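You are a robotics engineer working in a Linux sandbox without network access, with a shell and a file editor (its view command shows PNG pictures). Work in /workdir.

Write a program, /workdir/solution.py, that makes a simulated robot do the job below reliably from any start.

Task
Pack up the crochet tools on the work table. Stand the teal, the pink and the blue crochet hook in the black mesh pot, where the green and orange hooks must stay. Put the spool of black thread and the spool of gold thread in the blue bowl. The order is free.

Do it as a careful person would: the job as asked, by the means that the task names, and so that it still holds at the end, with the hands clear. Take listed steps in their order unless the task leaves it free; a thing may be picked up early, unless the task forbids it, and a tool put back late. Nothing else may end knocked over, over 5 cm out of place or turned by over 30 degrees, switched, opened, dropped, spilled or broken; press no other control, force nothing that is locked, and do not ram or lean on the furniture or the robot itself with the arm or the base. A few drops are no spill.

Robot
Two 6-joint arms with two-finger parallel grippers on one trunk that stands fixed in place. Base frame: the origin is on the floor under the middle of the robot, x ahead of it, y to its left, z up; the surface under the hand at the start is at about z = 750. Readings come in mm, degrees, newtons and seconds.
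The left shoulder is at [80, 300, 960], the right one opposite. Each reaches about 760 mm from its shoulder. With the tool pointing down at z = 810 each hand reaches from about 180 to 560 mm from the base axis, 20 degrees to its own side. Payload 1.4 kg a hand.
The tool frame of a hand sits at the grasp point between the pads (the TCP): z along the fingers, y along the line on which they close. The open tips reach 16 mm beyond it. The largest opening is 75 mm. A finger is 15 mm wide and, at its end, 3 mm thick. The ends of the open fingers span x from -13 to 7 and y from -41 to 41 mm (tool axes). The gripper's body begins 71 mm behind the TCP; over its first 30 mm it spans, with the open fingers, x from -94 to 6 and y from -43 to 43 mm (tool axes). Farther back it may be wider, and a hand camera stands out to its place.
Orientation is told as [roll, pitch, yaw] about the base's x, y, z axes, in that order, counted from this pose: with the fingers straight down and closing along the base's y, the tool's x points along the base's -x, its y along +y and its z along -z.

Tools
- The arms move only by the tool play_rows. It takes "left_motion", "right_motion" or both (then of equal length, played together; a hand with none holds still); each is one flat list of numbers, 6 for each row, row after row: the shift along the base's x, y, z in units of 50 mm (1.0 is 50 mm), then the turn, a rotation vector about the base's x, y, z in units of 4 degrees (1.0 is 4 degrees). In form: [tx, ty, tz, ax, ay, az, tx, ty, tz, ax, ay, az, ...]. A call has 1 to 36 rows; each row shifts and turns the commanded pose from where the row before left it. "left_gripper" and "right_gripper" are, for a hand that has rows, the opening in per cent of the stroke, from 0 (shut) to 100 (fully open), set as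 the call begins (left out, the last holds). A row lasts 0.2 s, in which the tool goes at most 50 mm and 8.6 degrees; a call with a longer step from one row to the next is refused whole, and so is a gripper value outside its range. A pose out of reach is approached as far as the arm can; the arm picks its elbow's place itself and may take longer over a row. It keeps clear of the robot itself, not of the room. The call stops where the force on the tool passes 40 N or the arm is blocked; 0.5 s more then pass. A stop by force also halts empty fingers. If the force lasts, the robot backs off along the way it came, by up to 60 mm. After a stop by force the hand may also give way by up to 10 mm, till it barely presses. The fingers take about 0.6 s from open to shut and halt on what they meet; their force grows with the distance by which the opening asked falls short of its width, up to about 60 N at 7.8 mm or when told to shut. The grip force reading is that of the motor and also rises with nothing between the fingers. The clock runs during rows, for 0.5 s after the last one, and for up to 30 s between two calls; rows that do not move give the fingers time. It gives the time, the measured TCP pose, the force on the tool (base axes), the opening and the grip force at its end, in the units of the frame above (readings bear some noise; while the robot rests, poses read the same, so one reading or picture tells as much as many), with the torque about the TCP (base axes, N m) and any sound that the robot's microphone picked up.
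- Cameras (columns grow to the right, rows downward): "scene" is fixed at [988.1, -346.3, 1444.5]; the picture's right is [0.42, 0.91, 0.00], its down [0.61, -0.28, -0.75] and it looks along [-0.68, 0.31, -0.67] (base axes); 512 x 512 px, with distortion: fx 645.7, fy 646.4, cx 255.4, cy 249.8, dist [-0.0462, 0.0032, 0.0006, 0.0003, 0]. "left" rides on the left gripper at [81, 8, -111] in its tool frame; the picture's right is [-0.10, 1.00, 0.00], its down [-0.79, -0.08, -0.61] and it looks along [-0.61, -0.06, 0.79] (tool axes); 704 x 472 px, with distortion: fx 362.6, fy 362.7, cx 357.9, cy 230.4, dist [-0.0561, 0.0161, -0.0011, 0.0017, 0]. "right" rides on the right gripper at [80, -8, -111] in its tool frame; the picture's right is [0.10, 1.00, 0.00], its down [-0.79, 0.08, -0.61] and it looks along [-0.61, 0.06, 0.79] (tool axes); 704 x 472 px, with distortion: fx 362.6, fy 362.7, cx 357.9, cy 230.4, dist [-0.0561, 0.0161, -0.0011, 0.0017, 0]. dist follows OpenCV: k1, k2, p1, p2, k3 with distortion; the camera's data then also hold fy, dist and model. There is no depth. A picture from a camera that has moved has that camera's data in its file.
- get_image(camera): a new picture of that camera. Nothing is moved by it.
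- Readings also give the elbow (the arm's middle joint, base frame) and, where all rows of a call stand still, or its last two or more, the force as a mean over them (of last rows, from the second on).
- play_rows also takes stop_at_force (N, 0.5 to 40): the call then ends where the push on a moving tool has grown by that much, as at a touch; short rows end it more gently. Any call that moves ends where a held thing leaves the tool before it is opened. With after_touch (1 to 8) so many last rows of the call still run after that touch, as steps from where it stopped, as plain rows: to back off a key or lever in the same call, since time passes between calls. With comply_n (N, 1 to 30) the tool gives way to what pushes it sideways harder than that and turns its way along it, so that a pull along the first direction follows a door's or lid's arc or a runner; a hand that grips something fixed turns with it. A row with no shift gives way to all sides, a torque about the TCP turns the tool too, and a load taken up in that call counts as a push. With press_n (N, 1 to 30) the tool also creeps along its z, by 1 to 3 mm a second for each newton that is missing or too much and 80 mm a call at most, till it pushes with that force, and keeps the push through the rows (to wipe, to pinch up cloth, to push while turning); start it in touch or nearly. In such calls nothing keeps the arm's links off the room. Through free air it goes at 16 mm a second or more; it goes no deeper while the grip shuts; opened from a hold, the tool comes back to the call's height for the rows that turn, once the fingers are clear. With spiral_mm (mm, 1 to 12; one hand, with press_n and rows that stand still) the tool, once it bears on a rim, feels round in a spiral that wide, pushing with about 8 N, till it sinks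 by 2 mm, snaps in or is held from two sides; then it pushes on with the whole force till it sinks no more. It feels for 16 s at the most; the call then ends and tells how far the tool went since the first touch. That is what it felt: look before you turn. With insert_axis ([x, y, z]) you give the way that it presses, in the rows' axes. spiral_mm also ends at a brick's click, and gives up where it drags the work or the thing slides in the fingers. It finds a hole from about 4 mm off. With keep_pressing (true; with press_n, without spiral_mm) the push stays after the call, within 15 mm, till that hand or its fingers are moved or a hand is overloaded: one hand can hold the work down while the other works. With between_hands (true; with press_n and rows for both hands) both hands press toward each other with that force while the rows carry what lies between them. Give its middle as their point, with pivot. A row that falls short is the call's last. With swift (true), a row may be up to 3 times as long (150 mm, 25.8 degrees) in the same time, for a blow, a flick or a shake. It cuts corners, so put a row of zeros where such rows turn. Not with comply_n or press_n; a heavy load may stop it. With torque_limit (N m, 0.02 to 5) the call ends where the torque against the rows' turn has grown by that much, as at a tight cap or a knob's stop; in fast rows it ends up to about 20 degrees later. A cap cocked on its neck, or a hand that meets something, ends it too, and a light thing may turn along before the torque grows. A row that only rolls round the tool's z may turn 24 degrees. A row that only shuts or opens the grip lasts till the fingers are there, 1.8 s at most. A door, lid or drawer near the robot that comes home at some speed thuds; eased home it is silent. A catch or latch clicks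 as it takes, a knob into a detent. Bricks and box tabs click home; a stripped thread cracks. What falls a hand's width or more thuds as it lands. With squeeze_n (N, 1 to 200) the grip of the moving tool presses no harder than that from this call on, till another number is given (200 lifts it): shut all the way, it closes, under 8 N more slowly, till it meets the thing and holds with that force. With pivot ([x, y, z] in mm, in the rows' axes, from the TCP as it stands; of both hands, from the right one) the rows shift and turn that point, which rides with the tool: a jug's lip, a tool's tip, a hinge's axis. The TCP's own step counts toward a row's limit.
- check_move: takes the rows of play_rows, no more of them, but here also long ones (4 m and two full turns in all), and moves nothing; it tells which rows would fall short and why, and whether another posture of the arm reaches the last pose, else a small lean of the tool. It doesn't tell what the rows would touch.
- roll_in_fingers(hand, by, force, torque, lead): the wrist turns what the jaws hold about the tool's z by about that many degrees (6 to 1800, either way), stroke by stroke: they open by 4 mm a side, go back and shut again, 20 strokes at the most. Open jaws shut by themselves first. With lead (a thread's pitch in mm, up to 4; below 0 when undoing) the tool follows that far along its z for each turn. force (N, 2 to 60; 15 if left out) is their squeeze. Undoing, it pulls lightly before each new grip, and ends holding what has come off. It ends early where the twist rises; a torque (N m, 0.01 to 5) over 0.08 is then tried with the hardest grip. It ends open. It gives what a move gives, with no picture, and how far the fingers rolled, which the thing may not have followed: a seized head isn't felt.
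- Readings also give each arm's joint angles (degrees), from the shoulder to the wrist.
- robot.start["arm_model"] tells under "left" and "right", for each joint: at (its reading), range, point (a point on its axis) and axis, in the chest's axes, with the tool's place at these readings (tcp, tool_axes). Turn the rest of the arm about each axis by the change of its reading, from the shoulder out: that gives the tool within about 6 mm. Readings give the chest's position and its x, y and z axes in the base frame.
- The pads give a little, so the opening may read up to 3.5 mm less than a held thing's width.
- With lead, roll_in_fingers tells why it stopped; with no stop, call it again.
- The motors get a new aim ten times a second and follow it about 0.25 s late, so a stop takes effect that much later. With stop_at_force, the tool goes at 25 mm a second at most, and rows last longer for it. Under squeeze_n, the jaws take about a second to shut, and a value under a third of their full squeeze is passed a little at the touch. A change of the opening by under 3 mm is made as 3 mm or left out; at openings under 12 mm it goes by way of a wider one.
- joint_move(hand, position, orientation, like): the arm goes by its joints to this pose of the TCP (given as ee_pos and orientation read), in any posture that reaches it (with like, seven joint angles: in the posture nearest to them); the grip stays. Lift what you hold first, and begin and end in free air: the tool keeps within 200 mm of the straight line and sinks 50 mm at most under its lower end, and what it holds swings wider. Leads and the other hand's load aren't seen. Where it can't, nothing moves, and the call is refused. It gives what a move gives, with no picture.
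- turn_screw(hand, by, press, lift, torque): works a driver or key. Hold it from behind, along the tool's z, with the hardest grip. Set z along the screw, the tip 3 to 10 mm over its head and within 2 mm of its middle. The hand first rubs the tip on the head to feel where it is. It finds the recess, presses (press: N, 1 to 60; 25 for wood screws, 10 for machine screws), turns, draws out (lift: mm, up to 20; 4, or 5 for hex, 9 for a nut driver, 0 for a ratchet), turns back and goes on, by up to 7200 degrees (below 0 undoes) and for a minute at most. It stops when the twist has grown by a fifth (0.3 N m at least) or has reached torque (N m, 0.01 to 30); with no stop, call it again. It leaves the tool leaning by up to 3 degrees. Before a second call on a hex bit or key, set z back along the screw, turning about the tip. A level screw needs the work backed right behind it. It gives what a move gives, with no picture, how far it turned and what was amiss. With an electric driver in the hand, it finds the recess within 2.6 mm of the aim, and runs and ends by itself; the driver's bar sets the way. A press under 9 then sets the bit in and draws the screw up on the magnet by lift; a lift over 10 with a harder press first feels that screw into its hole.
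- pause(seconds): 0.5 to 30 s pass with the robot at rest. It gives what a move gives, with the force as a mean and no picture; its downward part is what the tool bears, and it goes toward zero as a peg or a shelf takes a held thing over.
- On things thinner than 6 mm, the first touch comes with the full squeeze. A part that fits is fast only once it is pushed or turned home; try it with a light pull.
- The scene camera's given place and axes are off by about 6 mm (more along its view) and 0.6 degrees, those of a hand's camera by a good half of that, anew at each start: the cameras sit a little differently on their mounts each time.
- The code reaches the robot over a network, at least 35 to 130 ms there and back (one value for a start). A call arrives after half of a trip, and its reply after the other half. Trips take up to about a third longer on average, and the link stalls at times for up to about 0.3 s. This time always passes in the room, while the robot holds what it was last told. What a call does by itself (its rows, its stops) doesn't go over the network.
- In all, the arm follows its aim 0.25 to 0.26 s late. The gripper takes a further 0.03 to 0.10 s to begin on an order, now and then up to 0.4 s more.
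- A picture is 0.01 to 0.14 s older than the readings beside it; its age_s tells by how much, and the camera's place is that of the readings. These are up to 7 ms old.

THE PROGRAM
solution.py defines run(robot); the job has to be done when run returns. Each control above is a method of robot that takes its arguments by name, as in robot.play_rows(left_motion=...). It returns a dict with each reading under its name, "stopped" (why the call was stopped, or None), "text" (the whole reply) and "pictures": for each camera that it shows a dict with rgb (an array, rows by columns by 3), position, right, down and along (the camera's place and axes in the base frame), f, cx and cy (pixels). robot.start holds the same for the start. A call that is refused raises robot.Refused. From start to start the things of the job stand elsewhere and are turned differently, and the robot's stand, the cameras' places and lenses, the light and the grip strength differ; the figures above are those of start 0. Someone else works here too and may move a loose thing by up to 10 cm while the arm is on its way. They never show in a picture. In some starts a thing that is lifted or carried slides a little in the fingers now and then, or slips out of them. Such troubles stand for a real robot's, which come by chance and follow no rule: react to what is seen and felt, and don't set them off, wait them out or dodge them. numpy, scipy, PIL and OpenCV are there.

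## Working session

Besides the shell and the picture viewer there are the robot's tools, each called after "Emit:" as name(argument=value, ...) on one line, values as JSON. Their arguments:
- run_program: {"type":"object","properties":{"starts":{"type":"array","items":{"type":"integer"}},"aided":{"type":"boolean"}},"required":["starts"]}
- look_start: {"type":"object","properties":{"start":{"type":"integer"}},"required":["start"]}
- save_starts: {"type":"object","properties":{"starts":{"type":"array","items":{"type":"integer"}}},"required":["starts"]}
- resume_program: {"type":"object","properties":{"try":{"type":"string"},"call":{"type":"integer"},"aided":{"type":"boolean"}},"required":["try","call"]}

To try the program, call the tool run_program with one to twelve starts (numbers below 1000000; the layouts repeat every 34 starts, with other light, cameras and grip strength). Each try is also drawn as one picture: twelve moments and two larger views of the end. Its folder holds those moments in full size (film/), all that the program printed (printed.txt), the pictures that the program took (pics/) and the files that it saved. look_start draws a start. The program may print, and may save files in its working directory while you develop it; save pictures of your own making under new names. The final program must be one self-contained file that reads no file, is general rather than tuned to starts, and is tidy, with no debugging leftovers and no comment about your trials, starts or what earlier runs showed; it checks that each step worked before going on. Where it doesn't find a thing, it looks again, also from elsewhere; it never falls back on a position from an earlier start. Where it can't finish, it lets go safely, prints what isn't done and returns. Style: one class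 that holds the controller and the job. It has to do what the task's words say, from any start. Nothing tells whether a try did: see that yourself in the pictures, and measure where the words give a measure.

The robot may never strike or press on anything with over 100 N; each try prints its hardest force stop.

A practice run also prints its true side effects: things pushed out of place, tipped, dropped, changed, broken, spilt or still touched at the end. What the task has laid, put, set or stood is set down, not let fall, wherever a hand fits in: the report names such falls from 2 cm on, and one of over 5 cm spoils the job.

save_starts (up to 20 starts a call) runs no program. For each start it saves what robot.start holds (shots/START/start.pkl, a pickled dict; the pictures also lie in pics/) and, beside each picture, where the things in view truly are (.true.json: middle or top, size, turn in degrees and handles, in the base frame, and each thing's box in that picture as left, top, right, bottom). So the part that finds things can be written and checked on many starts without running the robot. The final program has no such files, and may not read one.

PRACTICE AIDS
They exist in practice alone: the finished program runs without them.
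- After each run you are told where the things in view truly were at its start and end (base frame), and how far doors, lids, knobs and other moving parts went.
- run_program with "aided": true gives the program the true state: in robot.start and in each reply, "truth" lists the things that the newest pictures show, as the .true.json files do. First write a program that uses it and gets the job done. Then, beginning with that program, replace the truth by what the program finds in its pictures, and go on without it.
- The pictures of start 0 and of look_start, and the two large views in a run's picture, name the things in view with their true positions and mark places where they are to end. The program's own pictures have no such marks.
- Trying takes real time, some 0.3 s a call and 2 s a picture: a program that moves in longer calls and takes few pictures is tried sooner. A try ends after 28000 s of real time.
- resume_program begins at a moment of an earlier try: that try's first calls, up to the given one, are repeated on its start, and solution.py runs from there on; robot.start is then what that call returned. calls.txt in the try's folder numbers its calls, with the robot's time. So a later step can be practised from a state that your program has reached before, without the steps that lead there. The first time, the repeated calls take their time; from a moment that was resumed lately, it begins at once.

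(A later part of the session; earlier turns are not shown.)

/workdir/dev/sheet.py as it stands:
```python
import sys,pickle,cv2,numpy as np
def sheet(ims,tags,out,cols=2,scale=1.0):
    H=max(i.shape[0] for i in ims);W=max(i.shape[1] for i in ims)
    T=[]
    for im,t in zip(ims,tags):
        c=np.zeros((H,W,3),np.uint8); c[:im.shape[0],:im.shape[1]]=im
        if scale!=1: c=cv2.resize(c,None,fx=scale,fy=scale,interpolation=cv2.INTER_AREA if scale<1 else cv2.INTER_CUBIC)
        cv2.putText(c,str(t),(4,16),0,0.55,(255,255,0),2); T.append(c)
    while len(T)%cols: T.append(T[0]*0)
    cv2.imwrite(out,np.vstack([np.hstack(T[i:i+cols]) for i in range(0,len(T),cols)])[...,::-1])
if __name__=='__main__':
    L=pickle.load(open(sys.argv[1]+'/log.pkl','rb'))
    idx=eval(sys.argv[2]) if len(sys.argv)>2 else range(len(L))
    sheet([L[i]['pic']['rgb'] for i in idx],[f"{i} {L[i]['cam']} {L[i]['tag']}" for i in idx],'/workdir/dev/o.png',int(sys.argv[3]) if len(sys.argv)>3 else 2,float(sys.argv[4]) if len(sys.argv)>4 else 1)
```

```bash
cd /workdir; cat src/d_see.py; cat dev/trace.py dev/rec.py dev/build.sh dev/exp2.sh dev/e7.py dev/brief.sh
```

```text
# ---------------------------------------------------------------- finding things

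HOOK_LENGTH = 149.0
HOOK_RADIUS = {"teal": 2.0, "pink": 2.2, "blue": 3.0, "green": 2.2, "orange": 2.5}
SPOOL_RADIUS, SPOOL_LENGTH = 10.0, 56.0
BOWL_RADIUS, BOWL_RIM, BOWL_FLOOR = 54.5, TABLE + 46, TABLE + 4
POT_RADIUS, POT_RIM, POT_FLOOR = 40.0, TABLE + 98, TABLE + 4
CLOTH_TINT = np.array([1.07, 0.975, 0.955])

# Hue, its tolerance and the least saturation of each colour.
HUES = {"teal": (186, 15, 0.3), "pink": (334, 17, 0.25), "blue": (224, 15, 0.35), "green": (120, 45, 0.16),
        "orange": (24, 15, 0.45), "gold": (40, 24, 0.38), "bowl": (205, 19, 0.15)}


def ramp(x, low, high):
    return np.clip((x - low) / (high - low), 0, 1)


def develop(view):
    """Balance a view's colours on the cloth and note the cloth's brightness."""
    pixels = project(view, CLOTH[100::5, ::5].reshape(-1, 3))
    colours = sample(view.rgb.astype(np.float32), pixels)[seen_at(view, pixels)]
    colours = colours[(np.ptp(colours, axis=1) < 0.3 * colours.max(1)) & (colours.mean(1) < 120)]
    cloth = np.median(colours, 0) if len(colours) > 50 else 50 * CLOTH_TINT
    view.level = float(cloth.mean())
    view.colour = blur((view.rgb * (CLOTH_TINT * view.level / cloth)).astype(np.float32), 0.6)
    view.maps = {}


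def seen_at(view, pixels):
    return sample(1 - view.hidden, pixels) > 0


def colour_map(view, name):
    """How much each pixel looks like the named colour, from 0 to 1."""
    if name not in view.maps:
        hue, saturation, value = cv2.split(cv2.cvtColor(view.colour, cv2.COLOR_RGB2HSV))
        level = min(view.level, 60)
        if name == "white":
            red, _, blue = cv2.split(view.colour)
            likeness = ramp(value / level, 1.6, 2.6) * ramp(saturation, 0.45, 0.33) * ramp(red / (blue + 1), 0.8, 0.92)
        elif name == "black":
            likeness = ramp(view.colour[..., 1] / level, 2.0, 1.3) * (1 - colour_map(view, "gold")) * (1 - colour_map(view, "bowl"))
        elif name == "wire":
            grey = np.log(view.colour.min(2) + 10)
            likeness = ramp(cv2.morphologyEx(grey, cv2.MORPH_TOPHAT, np.ones((9, 9))), 0.1, 0.7)
        elif name == "clutter":
            likeness = np.maximum(ramp(value / view.level, 2.0, 2.6), ramp(saturation * value / (value + 30), 0.2, 0.3))
        else:
            centre, tolerance, least = HUES[name]
            likeness = (ramp(np.abs((hue - centre + 180) % 360 - 180), tolerance, 0.6 * tolerance)
                        * ramp(saturation, 0.6 * least, 1.2 * least) * ramp(saturation * value / level, 0.5 * least, 1.5 * least))
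        if name in HOOK_RADIUS:
            # Leave out the faint glow that a hook casts on the cloth, and fill in the highlight along its middle.
            chroma = likeness * saturation * value
            likeness *= ramp(chroma / (cv2.dilate(chroma, np.ones((21, 21))) + 1e-3), 0.15, 0.4)
            likeness = cv2.morphologyEx(likeness, cv2.MORPH_CLOSE, np.ones((7, 7)))
        view.maps[name] = (likeness * (1 - view.hidden)).astype(np.float32)
    return view.maps[name]


def look_up(view, name, points):
    """A colour map's values at points in space, and whether the view shows them."""
    pixels = project(view, points)
    return sample(colour_map(view, name), pixels), seen_at(view, pixels)


def ring(radius, count):
    angles = np.linspace(0, 2 * np.pi, count, endpoint=False)
    return radius * np.column_stack([np.cos(angles), np.sin(angles), np.zeros(count)])


def pixel_span(view, points):
    return np.linalg.norm(points - view.place, axis=-1, keepdims=True) / view.lens[0, 0]


def ridge(views, name, points, direction):
    """Mean contrast of a hook's colour against both sides of it, and the weight of the views that show it."""
    total, weight = 0.0, 0.0
    for view in views:
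        span = pixel_span(view, points)
        across = unit(np.cross(direction, points - view.place))
        core, seen = look_up(view, name, points + 0.5 * HOOK_RADIUS[name] * np.multiply.outer([-1, 1], across))
        sides, _ = look_up(view, name, points + np.multiply.outer([-1, 1], across * (HOOK_RADIUS[name] + 3 + 2 * span)))
        share = seen.all(0) / (0.7 + span[..., 0])
        total, weight = total + share * (core.mean(0) - sides.max(0)), weight + share
    return total / np.maximum(weight, 1e-6), weight


def hook_cloud(views, name, plane, inside):
    """Points where a hook's colour is seen: on a plane, or else at the depth on which the views agree."""
    cloud = [np.zeros((0, 3))]
    for view in views:
        mask = (colour_map(view, name) > 0.5).astype(np.uint8)
        depth = cv2.distanceTransform(mask, cv2.DIST_L2, 3)
        pixels = np.argwhere((depth > 0) & (depth >= cv2.dilate(depth, np.ones((3, 3)))))[:, ::-1]
        if len(pixels):
            directions = rays(view, pixels[::len(pixels) // 200 + 1])
            if plane:
                cloud.append(meet_plane(view.place, directions, *plane))
            else:
                points = view.place + directions[:, None] * np.arange(60.0, 620, 2)[:, None] * (1 + (view.name == "scene"))
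                votes = sum(look_up(other, name, points)[0] for other in views if other is not view) * inside(points)
                best = votes.argmax(1)
                cloud.append(points[np.arange(len(best)), best][votes.max(1) > 0.5])
    cloud = np.vstack(cloud)
    return cloud[inside(cloud)]


def centre_hook(views, name, ends, plane, slack):
    """Shift a hook's ends sideways onto the middle of its colour in all views, within about slack of a plane if given."""
    t = np.linspace(0.04, 0.96, 24)[:, None]
    taps = np.linspace(-1, 1, 17)[:, None]
    for reach in (5.0, 3.5, 3.0):
        direction, points = unit(ends[1] - ends[0]), ends[0] + t * (ends[1] - ends[0])
        free = frame(direction, [0.01, 0, 1])[:, 1:].T
        rows, offsets = [0.15 * np.eye(4)], [np.zeros(4)]
        if plane:
            rows.append(np.kron(np.eye(2), free @ plane[1]) * 1.5 / slack)
            offsets.append((plane[0] - ends) @ plane[1] * 1.5 / slack)
        for view in views:
            span = pixel_span(view, points)
            across, offset = unit(np.cross(direction, points - view.place)), taps * (HOOK_RADIUS[name] + reach)
            values, seen = look_up(view, name, points + offset[..., None] * across)
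            weight = seen.all(0) * ramp(values.max(0) - values[[0, -1]].max(0), 0.2, 0.7) / (0.5 + span[:, 0])
            rows.append(weight[:, None] * np.hstack([(1 - t) * across @ free.T, t * across @ free.T]))
            offsets.append(weight * (values * offset).sum(0) / (values.sum(0) + 1e-6))
        ends = ends + np.linalg.lstsq(np.vstack(rows), np.concatenate(offsets), rcond=None)[0].reshape(2, -1) @ free
    return ends


def slide_hook(views, name, middles, directions, step, focus=0):
    """For each line, the stretch of a hook's length that shows its colour best: middles, scores, shares seen.

    The higher the focus, the more the stretch goes by the end that is seen best.
    """
    along = np.arange(-HOOK_LENGTH, HOOK_LENGTH, step)
    contrast, weight = ridge(views, name, middles[:, None] + along[:, None] * directions[:, None], directions[:, None])
    seen = np.minimum(weight / 0.4, 1)
    gain = (contrast - 0.2) * seen
    vote, gain, share = (ndimage.uniform_filter1d(v, int(HOOK_LENGTH / step), mode="constant")
                         for v in (gain * (weight / (weight.max() + 1e-6)) ** focus, gain, seen))
    best = (vote - 1e-6 * np.abs(along)).argmax(1)
    rows = np.arange(len(best))
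    return middles + along[best, None] * directions, gain[rows, best] + 0.2 * share[rows, best], share[rows, best]


def fit_hook(views, name, ends, plane=None, slack=0.05):
    """The match for a hook that is nearest to the given ends."""
    ends = centre_hook(views, name, ends, plane, slack)
    direction = unit(ends[1:] - ends[:1])
    middle, score, share = slide_hook(views, name, ends.mean(0)[None], direction, 0.5, focus=4)
    return Record(ends=middle + np.outer([-0.5, 0.5], HOOK_LENGTH * direction), score=score[0], share=share[0])


def find_hook(views, name, inside, plane=None, slack=0.05):
    """The best match for a hook among the points that inside() accepts, on a plane (point, normal) if given."""
    cloud = hook_cloud(views, name, plane, inside)
    if len(cloud) < 6:
        return None
    a, b = cloud[np.random.default_rng(0).integers(len(cloud), size=(2, 3000))]
    keep = np.flatnonzero(np.abs(np.linalg.norm(a - b, axis=1) - 85) < 65)[:500]
    if not len(keep):
        return None
    middles, directions = (a + b)[keep] / 2, unit(a - b)[keep]
    middles, scores, _ = slide_hook(views, name, middles, directions, 7.0)
    lines = [middles[i] + np.outer([-0.5, 0.5], HOOK_LENGTH * directions[i]) for i in np.argsort(-scores)[:4]]
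    return best_of([fit_hook(views, name, ends, plane, slack) for ends in lines], 0)


def spool_score(views, name, middles, axes):
    """How well spools of the named thread match the views: two pale flanges that stand out, and thread between them."""
    patches = [("white", [(27, 0, 0), (27, 7.5, 0), (27, -7.5, 0), (27, 5, 6), (27, 5, -6), (27, -4, 7), (27, -4, -7)]),
               ("white", [(27, 0, 13.5), (27, 0, -13.5), (30, -9, 9), (30, -9, -9), (30, -12.5, 0)]),
               ("white", [(-26.5, 10, 0), (-26.5, 8, 6), (-26.5, 8, -6)]),
               ("white", [(-32, 12, 0), (-27, 3, 14), (-27, 3, -14)]),
               (name, [(t, 8, s) for t in (-17, -6, 6, 17) for s in (-4, 4)]),
               ("gold", [(t, 0, s) for t in (-12, 8) for s in (-14, 14)])]
    total, weight = 0.0, 0.0
    for view in views:
        toward = unit(view.place - middles)
        local = frame(axes * np.where((toward * axes).sum(-1, keepdims=True) < 0, -1, 1), toward)
        values, seen = zip(*(look_up(view, colour, carry(middles, local, np.array(points))) for colour, points in patches))
        share = seen[0].all(1) * (seen[4].mean(1) > 0.4) / (0.7 + pixel_span(view, middles)[:, 0])
        total += share * np.array([v.sum(1) / np.maximum(s.sum(1), 1) for v, s in zip(values, seen)])
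        weight += share
    disc, around, flange, beyond, thread, beside = total / (weight + 1e-6)
    hidden_foot = 0.55 * np.abs(axes[:, 2])
    return (np.maximum(disc - 0.75 * around, 0) * ramp(thread - 0.7 * beside, 0.05, 0.7)
            * (hidden_foot + (1 - hidden_foot) * ramp(flange - beyond, 0.05, 0.5)) * weight / (weight + 0.07 * len(views)))


def find_spool(views, name, floor, inside, lying, earlier=()):
    """The best match for a spool that stands or lies at a height, its middle accepted by inside().

    What already matched in the earlier views belongs to the clutter and is discounted.
    """
    def score(middles, axes):
        scores = spool_score(views, name, middles, axes)
        return scores - spool_score(earlier, name, middles, axes) if earlier else scores

    flanges = table_grid(3.0 if lying else 2.5) + UP * (floor - TABLE + (SPOOL_RADIUS if lying else SPOOL_LENGTH - 1))
    values, seen = np.sum([look_up(view, "white", flanges) for view in views], 0)
    flanges = flanges[values > (0.25 if lying else 0.5) * np.maximum(seen, 1)]
    if earlier:
        values, seen = np.sum([look_up(view, "white", flanges) for view in earlier], 0)
        flanges = flanges[values < 0.5 * np.maximum(seen, 1)]
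    axes = ring(1, 24) if lying else UP[None]
    middles, axes = (flanges[:, None] - 27 * axes).reshape(-1, 3), np.tile(axes, (len(flanges), 1))
    middles, axes = middles[inside(middles)], axes[inside(middles)]
    if not len(middles):
        return None
    best = score(middles, axes).argmax()
    middle, axis = middles[best], axes[best]
    for span in (4.0, 2.5):
        x, y, angle = combinations(*[np.linspace(-span, span, 9)] * 2, np.arange(-3, 4) * span if lying else [0])
        middles, axes = middle + np.column_stack([x, y, 0 * x]), turn(2, angle) @ axis
        scores = score(middles, axes)
        weights = np.exp((scores - scores.max()) / 0.04)
        middle, axis = weights @ middles / weights.sum(), unit(weights @ axes)
    return Record(ends=middle + np.outer([-0.5, 0.5], SPOOL_LENGTH * axis), score=scores.max())


def aim_at_spool(view, name, ends, tilt=0.0):
    """A spool shifted across the line of sight, and turned about it by up to tilt, to where one view shows it."""
    middle, axis = ends.mean(0), unit(ends[1] - ends[0])
    sight = frame(middle - view.place, [0.01, 0, 1])
    for span in (10.0 + tilt / 4, 3.0):
        *shifts, angles = combinations(*[np.linspace(-span, span, 15)] * 2, np.unique(np.linspace(-tilt, tilt, 13)))
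        middles, axes = middle + np.column_stack(shifts) @ sight[:, 1:].T, from_rotvec(np.outer(angles, sight[:, 0])) @ axis
        scores = spool_score([view], name, middles, axes)
        weights = np.exp((scores - scores.max()) / 0.04)
        middle, axis, tilt = weights @ middles / weights.sum(), unit(weights @ axes), tilt / 5
    return Record(ends=middle + np.outer([-0.5, 0.5], SPOOL_LENGTH * axis), score=scores.max())


def best_of(matches, least):
    return max([match for match in matches if match and match.score > least], key=lambda match: match.score, default=None)


def rim_score(views, name, centres):
    """How well the views show a vessel's rim round each centre: the pot's as a pale line, the bowl's as its outline."""
    outward = ring(1, 60)
    points = centres[:, None] - 1.5 * UP + outward * (POT_RADIUS - 1.5 if name == "pot" else BOWL_RADIUS)
    usual = points.mean(0)
    total, weight = 0.0, 0.0
    for view in views:
        span, toward = pixel_span(view, usual), unit(view.place - usual)
        step = unit(np.cross(np.cross(UP, outward), toward)) * (1.5 + 2 * span)
        brightness = np.log(view.colour[..., 2] + 15)
        inner, middle, outer = (sample(brightness, project(view, points + k * step)) for k in (-1, 0, 1))
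        line, edge = 2 * middle - inner - outer, inner - outer
        seen = seen_at(view, project(view, usual)) & (toward[:, 2] > 0.3)
        if name == "bowl":
            line, edge, seen = edge, line, seen & ((toward * outward).sum(1) < 0.25 * toward[:, 2])
        share = seen / (0.7 + span[:, 0])
        total += (np.clip(line / 0.7, -1, 1) - np.minimum(np.abs(edge), 1) / 3) @ share
        weight += max(share.sum(), 20 / (0.7 + span.mean()) / len(views))
    return total / weight


def fit_rim(views, name, centre, directions):
    """A vessel's centre, shifted in the plane of two directions till its rim fits the views."""
    for span in (9.0, 1.5):
        centres = centre + np.column_stack(combinations(*[np.linspace(-span, span, 19)] * 2)) @ directions.T
        scores = rim_score(views, name, centres)
        weights = np.exp((scores - scores.max()) / 0.03)
        centre = weights @ centres / weights.sum()
    return Record(centre=centre, score=scores.max())


def find_vessel(views, name):
    """The circle at the rim's height that shows the vessel's colour just inside it and lacks it at other radii."""
    colour, height, radii = (("wire", POT_RIM, POT_RADIUS + np.array([-1.5, -8, 5])) if name == "pot" else
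                             ("bowl", BOWL_RIM, BOWL_RADIUS + np.array([-4, 3])))
    cells = table_grid(1.5) + UP * (height - TABLE)
    looks = [(*look_up(view, colour, cells), 1 / (0.7 + pixel_span(view, cells)[..., 0])) for view in views]
    weight = sum(seen * share for _, seen, share in looks)
    mean = (sum(value * share for value, _, share in looks) / (weight + 0.05)).astype(np.float32)
    distance = 1.5 * np.hypot(*np.mgrid[-45:46, -45:46])
    bands = np.exp(-((distance - radii[:, None, None]) / 1.8) ** 2)
    bands /= bands.sum((1, 2), keepdims=True)
    scores = cv2.filter2D(mean, -1, bands[0] - bands[1:].mean(0), borderType=cv2.BORDER_CONSTANT)
    return fit_rim(views, name, cells.reshape(-1, 3)[scores.argmax()], np.eye(3)[:, :2])


GROUND_STEP = 2.5
GROUND = table_grid(GROUND_STEP)


def measure_ground(views, shapes):
    """Heights of the clutter on the ground grid, and the table's outline; shapes are point sets to leave out.

    The room is swept level by level: a surface lies where the views agree on its texture.
    """
    layers = []
    for view in views:
        tops = np.zeros(view.hidden.shape, np.float32)
        for points in shapes:
            tops = np.maximum(tops, fill_hull(np.zeros_like(view.hidden), view, points) * np.float32(points[:, 2].max() - TABLE))
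        tops[view.hidden > 0] = np.inf
        layers.append((np.dstack([blur(np.log(view.colour.max(2) + 15), 0.7), tops == 0, colour_map(view, "clutter")]), tops))

    def level(height):
        total = energy = count = clutter = empty = 0.0
        for view, (layer, tops) in zip(views, layers):
            pixels = project(view, GROUND + UP * height)
            grey, seen, likeness = cv2.split(sample(layer, pixels))
            seen = (seen > 0.99).astype(np.float32)
            texture = (grey - blur(grey * seen, 2.4) / (blur(seen, 2.4) + 1e-4)) * seen
            texture /= np.sqrt(blur(texture ** 2, 2.4) + 1e-3)
            total, energy, count, clutter = total + texture, energy + texture ** 2, count + seen, clutter + likeness * seen
            empty = empty + sample(((tops > 0) & (tops < height + 3)).astype(np.float32), pixels)
        return blur((total ** 2 - energy) / np.maximum(count * (count - 1), 12), 2.4), clutter / np.maximum(count + empty, 1), count

    levels = np.arange(1.5, 125, 3)
    agreement, clutter, count = (np.array(part) for part in zip(*map(level, levels)))
    bare = cv2.morphologyEx(((clutter[0] < 0.3) & (count[0] > 1)).astype(np.uint8), cv2.MORPH_OPEN, np.ones((11, 11)))
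    parts = ndimage.label(bare)[0]
    cloth = (parts == 1 + np.bincount(parts.ravel())[1:].argmax()).astype(np.uint8)
    table = cv2.fillConvexPoly(np.zeros_like(cloth), cv2.convexHull(cv2.findNonZero(cloth)), 1) > 0
    scores = agreement * ramp(clutter, 0.35, 0.75) * ramp(count, 2, 5) - 0.08 * ramp(levels, 50, 80)[:, None, None]
    scores[0] = np.maximum(agreement[0], 0.1)
    heights = ndimage.grey_opening(ndimage.median_filter(levels[scores.argmax(0)] - levels[0], 5), 6)
    heights = np.maximum(heights + 1.5 * (heights > 0), 3.0 * ((clutter[0] > 0.4) & (count[0] > 1)))
    return heights * ndimage.binary_erosion(table, iterations=4), table


def _short(x):
    if isinstance(x, np.ndarray): return np.array2string(x.ravel()[:9], precision=1, separator=',').replace(' ', '')
    if isinstance(x, Record):
        d = x.__dict__
        if 'rgb' in d: return 'view'
        if 'axes' in d:
            z = x.axes[:, 2]
            return f"<{x.hand} p{_short(x.p)} hd{np.degrees(np.arctan2(z[1],z[0])):.0f} pit{np.degrees(np.arccos(np.clip(-z[2],-1,1))):.0f} yt{np.degrees(np.arcsin(x.axes[2,1])):.0f} c{x.cost:.1f} " + ' '.join(f'{k}={_short(d[k])}' for k in ('opening', 'style', 'up', 'gap', 'ends') if k in d) + '>'
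        return '<' + ' '.join(f'{k}={_short(v)}' for k, v in d.items() if k not in ('spots',)) + '>'
    if isinstance(x, (float, np.floating)): return f'{x:.2f}'
    if isinstance(x, dict) and len(x) > 3: return '.'
    if isinstance(x, dict): return '{' + ' '.join(f'{k}:{_short(v)}' for k, v in x.items()) + '}'
    return str(x) if isinstance(x, (str, int, bool, np.bool_, type(None))) else '.'
_depth = [0]; _M = [None]; _quiet = [0]
def _state(m, h):
    p, a = m.pose(h); g, ga = m.goal_pose(h)
    return f"at{_short(p)} err{_short(p-g)} rot{np.linalg.norm(to_rotvec(a@ga.T)):.1f} w{m.width(h):.1f} g{m.reading[h+'_grip_force']:.0f} F{_short(np.array(m.reading[h+'_wrist_force']))}"
def _wrap(owner, name, enter=False, state=False, quiet=False):
    f = owner[name] if isinstance(owner, dict) else getattr(owner, name)
    def g(*a, **k):
        m = _M[0]; args = ' '.join(s for s in map(_short, a) if s != '.' and s != 'view' and len(s) < 200)
        if name in ('glide',): args = ' '.join(map(_short, a[1:3]))
        if name == 'travel': args = a[1]
        if enter and not _quiet[0]: log(' ' * _depth[0] + f'[{len(m.robot.calls)}] {name} {args}')
        _depth[0] += enter; _quiet[0] += quiet; n = len(m.robot.calls)
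        try: r = f(*a, **k)
        except Setback as e:
            if not getattr(e, 'told', 0): log(f'!!! [{len(m.robot.calls)}] {name}: {e}'); e.told = 1
            raise
        finally: _depth[0] -= enter; _quiet[0] -= quiet
        if not _quiet[0]:
            if state and len(m.robot.calls) > n: log(' ' * _depth[0] + f'[{len(m.robot.calls)}] {name} {args} -> {_state(m, a[1])}')
            elif not state and (not enter or r is not None and not isinstance(r, list)): log(' ' * _depth[0] + f'{name} {args} -> {_short(r)}')
        return r
    if isinstance(owner, dict): owner[name] = g
    else: setattr(owner, name, g)
def _catch(name):
    f = getattr(Packer, name)
    def g(self, *a, **k):
        try: return f(self, *a, **k)
        except Setback as e: log(f'!!! [{len(self.robot.calls)}] {name}: {e}'); e.told = 1; raise
    setattr(Packer, name, g)
def _trace():
    for n in 'take_spool place_spool take_hook put_down stand_hook inspect_pot inspect_bowl grasp release recover approach take_stock'.split(): _wrap(Packer, n, enter=True)
    for n in 'survey'.split(): _wrap(Packer, n, enter=True, quiet=True)
    for n in 'park'.split(): _wrap(Packer, n, quiet=True, state=False)
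    for n in 'check_grip check_vessel play'.split(): _catch(n)
    for n in 'travel glide settle set_opening'.split(): _wrap(Packer, n, state=True)
    for n in 'plan_spool_pick plan_spool_drop plan_hook_pick plan_insertion plan_lay plan_view measure_grip'.split(): _wrap(Packer, n)
    for n in 'insertion_styles plan_relay identify'.split(): _wrap(Packer, n, quiet=True)
    for n in 'find_hook find_spool aim_at_spool find_vessel fit_rim'.split(): _wrap(globals(), n)
    f = Packer.photograph
    def g(self, name):
        v = f(self, name); self.shots = getattr(self, 'shots', 0) + 1
        _POSES.append((name, v.place, v.axes, v.arms, dict(self.things), self.bowl, self.pot, self.load and self.load.name))
        if not _quiet[0]: log(' ' * _depth[0] + f'[{len(self.robot.calls)}] photo #{self.shots - 1} {name}')
        return v
    Packer.photograph = g
_POSES = []
def run(robot):
    r = Rec(robot); m = Packer(r); _M[0] = m; _trace(); t = _time.time(); c = _time.process_time()
    try: m.work()
    except Exception: log(_tb.format_exc()); print('EXC', _tb.format_exc()[-300:])
    log('real', _time.time() - t, 'cpu', _time.process_time() - c)
    r.save(); _pickle.dump((_POSES, m.calibration, m.seat, m.heights, m.table), open('poses.pkl', 'wb'))


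# ---- development wrapper (not part of the final program)
import pickle as _pickle, time as _time, traceback as _tb
np.set_printoptions(suppress=True, precision=1, linewidth=200)
class Rec:
    def __init__(s, robot):
        s._r = robot; s.start = robot.start; s.Refused = robot.Refused; s.calls = []; s.truth = robot.start.get('truth')
    def __getattr__(s, name):
        f = getattr(s._r, name)
        def g(**kw):
            r = f(**kw); s.truth = r.get('truth', s.truth)
            s.calls.append((name, kw, {k: v for k, v in r.items() if k != 'text'})); return r
        return g
    def save(s):
        calls = []
        for n, kw, r in s.calls:
            r = dict(r); r['pictures'] = {c: {k: v for k, v in p.items() if k != 'rgb'} for c, p in r.get('pictures', {}).items()}; calls.append((n, kw, r))
        _pickle.dump((s.start, calls), open('rec.pkl', 'wb'))
_LOG = open('log.txt', 'w')
def log(*a): print(*a, file=_LOG, flush=True)
cd /workdir && cat src/*.py dev/rec.py dev/trace.py > solution.py && python -c "import ast;ast.parse(open('solution.py').read())" && wc -l solution.py
cd /workdir; cat src/*.py dev/rec.py dev/$1 dev/trace.py > solution.py
Packer.pending = lambda self: [n for n in ('black',) if not self.is_packed(n) and self.tries[n] < 2]
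Packer.inspect_pot = lambda self: None
MOST_SURVEYS = 2
# key events of the runs given
for d in "$@"; do echo "== $d"; grep -E '!!!|^\[[0-9]+\] (take_spool|take_hook|put_down|survey)|Traceback|Error|^real' $d/log.txt | cut -c1-170 | sed -E 's/^\[([0-9]+)\] take_(spool|hook) /\1:/; s/^\[([0-9]+)\] put_down.*/\1:LAY/; s/^\[([0-9]+)\] survey.*/\1:SURVEY/' | tr '\n' ' '; echo; done
```

```bash
cd /workdir; ls runs | tail -30; sed -n '/take_spool/,$p' runs/016_start31/log.txt | cut -c1-230 | head -60
```

```text
007_start0
007_start15
007_start16
007_start20
007_start25
007_start31
007_start7
007_start8
008_start0
009_start0
010_start0
011_start1
011_start16
011_start2
011_start3
011_start31
011_start7
012_start0
013_start2
013_start3
013_start5
013_start6
014_start6
015_start6
016_start12
016_start31
016_start7
016_start8
017_start8
018_start8
[35] take_spool black
 plan_spool_pick left black -> <left p[764.9,37.4,801.] hd-24 pit72 yt23 c12.1 opening=46.00>
 plan_spool_pick right black -> None
 plan_spool_drop left black [39.7,-21.7,26.3,-9.,0.,9.] True -> <left p[572.1,-26.9,807.4] hd-34 pit69 yt21 c2.6 ends=[576.5,-35.5,756.,579.6,-36.1,812.]>
 [35] approach black <left p[764.9,37.4,801.] hd-24 pit72 yt23 c13.4 opening=46.00>
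  [36] set_opening left 60 -> at[330.9,340.1,984.2] err[0.9,0.1,-0.8] rot0.3 w60.0 g0 F[2.4,-1.2,0.3]
  [37] travel left -> at[764.2,38.6,839.8] err[-0.7,1.1,3.9] rot0.5 w60.0 g0 F[-9.,3.3,1.6]
  [38] settle left 3.00 2 -> at[766.9,36.2,835.5] err[2.,-1.2,-0.4] rot0.9 w60.0 g0 F[9.2,-2.5,-1.9]
  [39] photo #15 left
  aim_at_spool black [773.6,29.6,750.,773.6,29.6,806.] -> <ends=[777.5,34.,749.7,777.5,34.,805.7] score=0.31>
  find_hook teal -> None
  find_hook pink -> None
  find_hook blue -> None
  plan_spool_pick left black -> <left p[769.2,39.9,803.7] hd-20 pit76 yt31 c15.5 opening=34.00>
 approach black <left p[764.9,37.4,801.] hd-24 pit72 yt23 c13.4 opening=46.00> -> <left p[769.2,39.9,803.7] hd-20 pit76 yt31 c15.5 opening=34.00>
 [39] grasp black <left p[769.2,39.9,803.7] hd-20 pit76 yt31 c15.5 opening=34.00>
  [40] set_opening left 34.00 -> at[766.6,36.7,836.8] err[1.7,-0.7,0.9] rot0.5 w34.0 g0 F[-9.4,2.7,1.3]
  [41] glide left [769.2,39.9,815.7] -> at[771.1,38.9,822.7] err[1.9,-0.9,7.] rot1.1 w34.0 g0 F[-8.4,4.3,3.5]
  [43] settle left 2.00 2 -> at[771.4,38.2,821.8] err[2.2,-1.7,6.1] rot1.5 w33.8 g0 F[-5.7,2.7,4.3]
  [44] glide left [769.2,39.9,803.7] -> at[774.4,36.9,821.2] err[5.2,-3.,17.5] rot2.4 w33.8 g0 F[-7.3,3.6,4.2]
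  [46] settle left 2.00 2 -> at[774.6,37.2,819.8] err[5.3,-2.6,16.2] rot3.6 w33.8 g0 F[7.8,-3.5,1.7]
  [47] photo #16 left
  aim_at_spool black [777.5,34.,749.7,777.5,34.,805.7] -> <ends=[777.5,34.,749.7,777.5,34.,805.7] score=0.00>
!!! [47] grasp: the black spool is not where it was
[47] recover 
 [48] glide left [764.9,37.4,835.9] -> at[764.3,37.,829.1] err[-0.6,-0.5,-6.8] rot0.7 w34.0 g0 F[11.9,-5.5,-4.3]
 [49] travel left -> at[329.8,341.,984.6] err[-0.2,1.,-0.4] rot0.4 w34.0 g0 F[2.6,-0.4,0.6]
[51] survey 
[83] take_stock 
 fit_rim bowl [564.,-38.,796.] [1.,0.,0.,1.,0.,0.] -> <centre=[564.1,-35.6,796.] score=0.75>
 find_vessel bowl -> <centre=[564.1,-35.6,796.] score=0.75>
 fit_rim pot [672.,-165.5,848.] [1.,0.,0.,1.,0.,0.] -> <centre=[673.7,-165.,848.] score=0.75>
 find_vessel pot -> <centre=[673.7,-165.,848.] score=0.75>
 identify gold False -> <ends=[772.6,132.2,750.,772.6,132.2,806.] score=0.44>
 identify black False -> <ends=[775.2,28.5,750.,775.2,28.5,806.] score=0.38>
 identify teal False -> <ends=[571.,103.3,752.,570.2,252.3,752.] score=0.85 share=1.00>
 identify pink False -> <ends=[469.2,240.3,752.2,465.2,91.4,752.2] score=0.94 share=1.00>
 identify blue False -> <ends=[476.1,71.9,753.,623.,47.1,753.] score=0.76 share=1.00>
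 identify green True -> <ends=[683.8,-196.6,756.4,675.2,-111.6,878.4] score=0.48 share=1.00>
 identify orange True -> <ends=[668.3,-197.8,756.,660.2,-113.7,878.7] score=0.84 share=1.00>
park  -> None
[83] take_spool black
 plan_spool_pick left black -> <left p[767.3,34.8,804.1] hd-24 pit76 yt31 c14.6 opening=34.00>
 plan_spool_pick right black -> None
 plan_spool_drop left black [41.1,-28.8,22.5,-5.,0.,9.] True -> <left p[583.2,-27.6,816.7] hd-34 pit75 yt29 c3.6 ends=[588.2,-36.,762.6,589.9,-35.1,818.5]>
 [83] approach black <left p[767.3,34.8,804.1] hd-24 pit76 yt31 c16.3 opening=34.00>
  [84] set_opening left 60 -> at[329.5,339.6,984.2] err[-0.5,-0.4,-0.8] rot0.2 w59.8 g0 F[1.8,0.5,0.5]
  [85] travel left -> at[766.5,35.8,841.] err[-0.8,1.,2.] rot0.2 w59.8 g0 F[-8.,3.5,2.2]
  [86] photo #32 left
  aim_at_spool black [775.2,28.5,750.,775.2,28.5,806.] -> <ends=[776.7,30.3,748.9,776.7,30.3,804.9] score=0.47>
  find_hook teal -> None
  find_hook pink -> None
  find_hook blue -> None
  plan_spool_pick left black -> <left p[768.8,36.7,803.3] hd-24 pit74 yt31 c15.7 opening=34.00>
 approach black <left p[767.3,34.8,804.1] hd-24 pit76 yt31 c16.3 opening=34.00> -> <left p[768.8,36.7,803.3] hd-24 pit74 yt31 c15.7 opening=34.00>
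 [86] grasp black <left p[768.8,36.7,803.3] hd-24 pit74 yt31 c15.7 opening=34.00>
  [87] set_opening left 34.00 -> at[766.5,35.3,841.1] err[-0.8,0.5,2.1] rot0.3 w33.8 g0 F[-1.5,1.,1.]
  [88] glide left [768.8,36.7,815.3] -> at[769.5,34.9,822.] err[0.7,-1.8,6.7] rot0.9 w33.8 g0 F[-7.3,3.2,2.5]
  [89] settle left 2.00 2 -> at[768.6,36.2,815.5] err[-0.2,-0.5,0.3] rot0.2 w33.8 g0 F[-8.,2.2,2.5]
  [90] glide left [768.8,36.7,803.3] -> at[767.4,36.6,801.] err[-1.4,-0.1,-2.2] rot0.8 w33.8 g0 F[-10.8,4.6,3.7]
```

```bash
cd /workdir; cat dev/core.py dev/world.py dev/t18.py dev/pic.py dev/ed.py dev/sets.py; ls dev
```

```text
import glob,pickle,os,sys,cv2
def src(*names):
    return "\n".join(open(f'/workdir/src/{n}').read() for n in names)
exec(compile(src(*sorted(f for f in os.listdir('/workdir/src') if f.endswith('.py'))),'core_src','exec'))
np.set_printoptions(suppress=True, precision=1, linewidth=200)
def load_rec(d):
    start,calls=pickle.load(open(d+'/rec.pkl','rb'))
    files=sorted((f for f in glob.glob(d+'/pics/*.png') if not os.path.basename(f).startswith('000_')),key=lambda f:int(os.path.basename(f).split('_')[0]))
    k=0
    for i,(n,kw,r) in enumerate(calls):
        for c,p in r.get('pictures',{}).items():
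            assert files[k].endswith(c+'.png'),(files[k],c)
            p['rgb']=cv2.imread(files[k])[...,::-1].copy(); p['file']=files[k]; k+=1
    return start,calls
class Refused(Exception): pass
class Replay:
    """Hands out the recorded replies in order."""
    def __init__(s,d):
        s.start,s.calls=load_rec(d); s.i=0; s.Refused=Refused
    def __getattr__(s,name):
        def g(**kw):
            n,k,r=s.calls[s.i]; s.i+=1
            assert n==name,(n,name,s.i)
            return r
        return g
import json
def truth(s):
    from lay import things
    T=things(s%34); out={}
    hooks=[t for t in T if t['name']=='crochet hook']
    for t in hooks:
        w,h=t['size'][1:]
        n=('teal' if w==6 else 'pink' if w==7 else 'blue') if t['tilt']<20 else ('green' if w==6 else 'orange')
        out[n]=t
    sp=[t for t in T if t['name']=='thread spool']
    out['black'],out['gold']=sp if len(sp)==2 else (None,sp[0])
    for t in T:
        if t['name']=='hook pot': out['pot']=t
        if t['name']=='sorting bowl': out['bowl']=t
    return out
def rod_truth(t):
    y,e=np.radians([t['yaw'],t['tilt']]); d=np.array([np.cos(y)*np.cos(e),np.sin(y)*np.cos(e),np.sin(e)])
    return np.array(t['centre'])+np.outer([-1,1],d)*t['size'][0]/2
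def cached(s):
    d,views=pickle.load(open(f'/workdir/cache/s{s}.pkl','rb'))
    m=Packer.__new__(Packer); m.__dict__.update(d); return m,views
ALL=[0,4,7,8,12,15,16,20,25,31]

def nshots(d): return 13 if int(os.path.basename(d)[:3])<=11 else 15
def run_views(d, idx):
    """(Packer, views) for photos of a run, with the poses that the program had for them."""
    d='/workdir/runs/'+d; start,calls=pickle.load(open(d+'/rec.pkl','rb')); P,cal,seat,H,tab=pickle.load(open(d+'/poses.pkl','rb'))[:5]
    F=sorted((f for f in glob.glob(d+'/pics/*.png') if not os.path.basename(f).startswith('000_')),key=lambda f:int(os.path.basename(f).split('_')[0]))
    pics=[(c,p) for n,kw,r in calls for c,p in r.get('pictures',{}).items()]
    class R: pass
    R.start=start; m=Packer(R); cal={h:np.append(c,np.zeros(22-len(c))) for h,c in cal.items()}; m.calibration,m.seat,m.heights,m.table=cal,seat,H,tab; views=[]
    scene=next((p[1:3] for p in P[nshots(d):] if p[0]=='scene'),None)
    for i in idx:
        c,p=pics[i]; v=make_view(c,dict(p,rgb=cv2.imread(F[i])[...,::-1].copy())); v.arms=P[i][3]; v.index=i
        if c in SIDE: v.q=v.arms[c][0]; v.place,v.axes=camera_pose(c,v.q,seat[c],cal[c])
        elif scene: v.place,v.axes=scene
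        m.prepare(v,4); views.append(v)
    j=max(idx[-1],nshots(d)); m.things,m.bowl,m.pot=P[min(j,len(P)-1)][4:7]
    return m,views
def draw(v,pts,col=(255,255,0),im=None):
    im=v.rgb.copy() if im is None else im
    for u in project(v,np.reshape(pts,(-1,3))): cv2.circle(im,(int(round(u[0])),int(round(u[1]))),1,col,-1)
    return im
from core import *
import time
BALL=unit(np.array(np.meshgrid(*[[-1.0,0,1]]*3)).reshape(3,-1).T)
def base():
    f='/workdir/cache/base.pkl'
    if not os.path.exists(f):
        m,views=cached(4); T=truth(4)
        for v in views: develop(v)
        shapes=[(rod_truth(T[n])[:,None]+8*BALL).reshape(-1,3) for n in LOOSE_HOOKS]
        shapes+=[(np.array(T[n]['centre'])+np.outer([-28,28],UP)[:,None]+ring(14,12)).reshape(-1,3) for n in SPOOLS]
        b=find_bowl(views); shapes.append(np.vstack([b.centre+ring(58,24),b.centre-UP*25+ring(54,24),b.centre-UP*46+ring(36,24)]))
        p=find_pot(views); shapes.append(np.vstack([p.centre+ring(43,24),p.centre-UP*98+ring(42,24)]))
        pickle.dump(measure_ground(views,shapes),open(f,'wb'))
    return pickle.load(open(f,'rb'))
BLACK={}
def world(s):
    class R: start=pickle.load(open(f'/workdir/shots/{s}/start.pkl','rb'))
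    m=Packer(R); T=truth(s); H,tab=base()
    sh=(np.array(T['pot']['centre'][:2])-[620,-220])/GROUND_STEP
    m.heights=ndimage.shift(H,sh,order=0); m.table=ndimage.shift(tab,sh,order=0,mode='nearest'); m.field=distance_field(m.heights)
    m.pot=np.append(T['pot']['centre'][:2],POT_RIM); m.bowl=np.append(T['bowl']['centre'][:2],BOWL_RIM)
    for n in HOOK_RADIUS: m.things[n]=rod_truth(T[n])
    for n in SPOOLS:
        if T[n]: m.things[n]=np.array(T[n]['centre'])+np.outer([-28,28],UP)
    parked={h:inverse(h,np.array([330,340*SIDE[h],985.]),attitude(0,5)) for h in SIDE}
    m.joints=lambda h:parked[h]
    return m
def att(A):
    z=A[:,2]; return f"hd {np.degrees(np.arctan2(z[1],z[0])):.0f} pit {np.degrees(np.arccos(-z[2])):.0f} yt {np.degrees(np.arcsin(A[2,1])):.0f}"
def desc(pl): return 'None' if pl is None else f"c {pl.cost:.1f} room {pl.room:.0f} m {pl.margin:.0f} {att(pl.axes)}"
from world import *
for s in map(int,sys.argv[1:]):
  m=world(s)
  if 'black' not in m.things: print(s,'no black'); continue
  for h in SIDE:
    t=time.time(); p=m.plan_spool_pick(h,'black'); R=from_axis(m.things['black'][0],foot(h))
    if R>790: continue
    if not p: print(s,h,f'R {R:.0f}',None); continue
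    q=m.solve(h,p.p,p.axes); d=m.plan_spool_drop(h,'black',p.grip,p.upright)
    print(s,h,f'R {R:.0f} c{p.cost:.1f}',att(p.axes),'top',p.grip[1],f'q3 {q[2]:.1f} room {m.clearance(h,q,p.opening,skip=["black"]):.1f} cam {(p.p+p.axes@[86,8*SIDE[h],-124])[2]-764.5:.1f} {time.time()-t:.1f}s drop',d and f'{d.cost:.1f} {att(d.axes)}')
# pic.py RUN idx,idx,... [cols] [scale] : contact sheet of the program's photos
from core import *
from sheet import sheet
def photos(d):
    return sorted((f for f in glob.glob(d+'/pics/*.png') if not os.path.basename(f).startswith('000_')),key=lambda f:int(os.path.basename(f).split('_')[0]))
if __name__=='__main__':
    ims=[];tags=[]
    for spec in sys.argv[1].split('+'):
        d,idx=spec.split(':'); F=photos('/workdir/runs/'+d)
        for i in map(int,idx.split(',')): ims.append(cv2.imread(F[i])[...,::-1]); tags.append(f'{d} #{i}')
    sheet(ims,tags,'/workdir/dev/o.png',int(sys.argv[2]) if len(sys.argv)>2 else 2,float(sys.argv[3]) if len(sys.argv)>3 else 1)
def sub(path, old, new, count=1):
    path='/workdir/src/'+path if '/' not in path else path
    s=open(path).read()
    assert old in s, (path, old[:70])
    open(path,'w').write(s.replace(old,new,count))
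def between(path, a, b, new):
    path='/workdir/src/'+path if '/' not in path else path
    s=open(path).read(); i=s.index(a); j=s.index(b,i) if b else len(s)
    open(path,'w').write(s[:i]+new+s[j:])
B,C,D,E,K,P,J='b_kin.py c_cam.py d_see.py e_room.py k_ctl.py l_plan.py m_job.py'.split()
from t5 import *
def survey_set(d,k):
    """Survey k of a run with registered poses."""
    if d.startswith('s'):
        m,views=cached(int(d[1:])); m.load=None
        for v in views: develop(v)
        return m,views
    m,views=first_survey(d)
    if k==0: return m,views
    f=f'/workdir/cache/rs_{d}_{k}.pkl'; idx=surveys(d)[k]; _,V=run_views(d,idx); V[0].place,V[0].axes=views[0].place,views[0].axes
    if not os.path.exists(f):
        ref=blend_textures([cloth_texture(v) for v in views])
        for v in V[1:]:
            v.place,v.axes=camera_pose(v.name,v.q,m.seat[v.name],m.calibration[v.name]); register(v,ref,(12,5),(4,1.5))
        pickle.dump([(v.place,v.axes) for v in V],open(f,'wb'))
    for v,p in zip(V,pickle.load(open(f,'rb'))): v.place,v.axes=p; m.prepare(v,4)
    return m,V
FIRST=[(f's{s}',0) for s in (0,4,8,12,15,20,25)]+[(f'011_start{s}',0) for s in (1,2,3,7,16,31)]
LATER=[('011_start16',1),('011_start16',3),('011_start3',1),('011_start3',3),('011_start1',1),('011_start7',1),('011_start7',3),('011_start31',1),('011_start31',3)]
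def number(d): return int(d[1:]) if d.startswith('s') else int(d.split('start')[1])
if __name__=='__main__':
  for d,k in (FIRST[7:]+LATER)[int(sys.argv[1])::1] if 0 else [x for x in FIRST[7:]+LATER if (number(x[0]) in (1,2,3))==(sys.argv[1]=='0')]:
    m,views=survey_set(d,k); T=truth(number(d))
    if k==0:
        print(d,*[f"{n} {(find_vessel(views,n).centre-T[n]['centre'])[:2]} {find_vessel(views,n).score:.2f}" for n in ('bowl','pot')])
        for h in SIDE: print('   ',np.round(m.calibration[h],2).tolist())
a.txt
b.txt
brief.sh
build.sh
cal.py
cam.py
col.py
core.py
e1.py
e2.py
e3.py
e4.py
e5.py
e6.py
e7.py
e8.py
ed.py
edge_left.npy
edge_right.npy
exp.sh
exp2.sh
f1.py
fake.py
fitmodel.py
fr.py
kin.py
lag.py
lay.py
loc.py
m0.png
m1.png
maps.py
maps0.png
maps1.png
mont.py
mover.py
o.png
o2.png
p1.py
p2.py
pic.py
pnp.py
pnp_005_start2.pkl
poses_2.pkl
poses_3.pkl
poses_9.pkl
rec.py
see1.py
sets.py
sheet.py
surveys.py
t1.py
t10.py
t11.py
t12.py
t13.py
t14.py
t15.py
t16.py
t17.py
t18.py
t19.py
t2.py
t3.py
t4.py
t5.py
t6.py
t7.py
t8.py
t9.py
trace.py
v1.py
v2.py
v3.py
world.py
```

```bash
cd /workdir/dev; python pic.py 016_start31:15,16,32,33+016_start7:15+016_start12:15+016_start8:15,16,17 3 0.7; sed -n '/take_spool/,$p' ../runs/016_start31/log.txt | cut -c1-230 | sed -n 60,75p;  sed -n '/take_spool/,$p' ../runs/016_start7/log.txt | cut -c1-200 | head -16
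```

```text
  [90] glide left [768.8,36.7,803.3] -> at[767.4,36.6,801.] err[-1.4,-0.1,-2.2] rot0.8 w33.8 g0 F[-10.8,4.6,3.7]
  [91] settle left 2.00 2 -> at[769.,35.5,804.2] err[0.3,-1.2,1.] rot0.2 w33.8 g0 F[4.8,-2.6,-0.5]
  [92] photo #33 left
  aim_at_spool black [776.7,30.3,748.9,776.7,30.3,804.9] -> <ends=[776.7,30.3,748.9,776.7,30.3,804.9] score=0.00>
!!! [92] grasp: the black spool is not where it was
park  -> None
real 240.4421844482422 cpu 61.829883062
[35] take_spool black
 plan_spool_pick left black -> None
 plan_spool_pick right black -> <right p[752.,-34.8,801.5] hd21 pit72 yt30 c15.3 opening=46.00>
 plan_spool_drop right black [36.2,-28.2,26.3,-9.,0.,9.] True -> <right p[569.,-103.1,808.8] hd20 pit66 yt27 c3.4 ends=[576.4,-107.,756.5,581.3,-103.4,812.2]>
 [35] approach black <right p[752.,-34.8,801.5] hd21 pit72 yt30 c17.0 opening=46.00>
  [36] set_opening right 60 -> at[329.1,-339.3,985.8] err[-0.9,0.7,0.8] rot0.2 w60.0 g0 F[-0.2,-0.8,-1.]
  [37] travel right -> at[751.7,-32.2,843.7] err[-0.3,2.6,7.3] rot0.3 w60.0 g0 F[-8.2,-2.8,2.7]
  [39] settle right 3.00 2 -> at[751.7,-34.7,834.2] err[-0.3,0.1,-2.3] rot0.2 w60.0 g0 F[1.1,1.4,0.6]
  [40] photo #15 right
  aim_at_spool black [763.9,-35.4,750.,763.9,-35.4,806.] -> <ends=[762.4,-25.9,745.1,762.4,-25.9,801.1] score=0.38>
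  find_hook teal -> None
  find_hook pink -> None
  find_hook blue -> None
  plan_spool_pick right black -> None
take_spool black -> True
park  -> None
```

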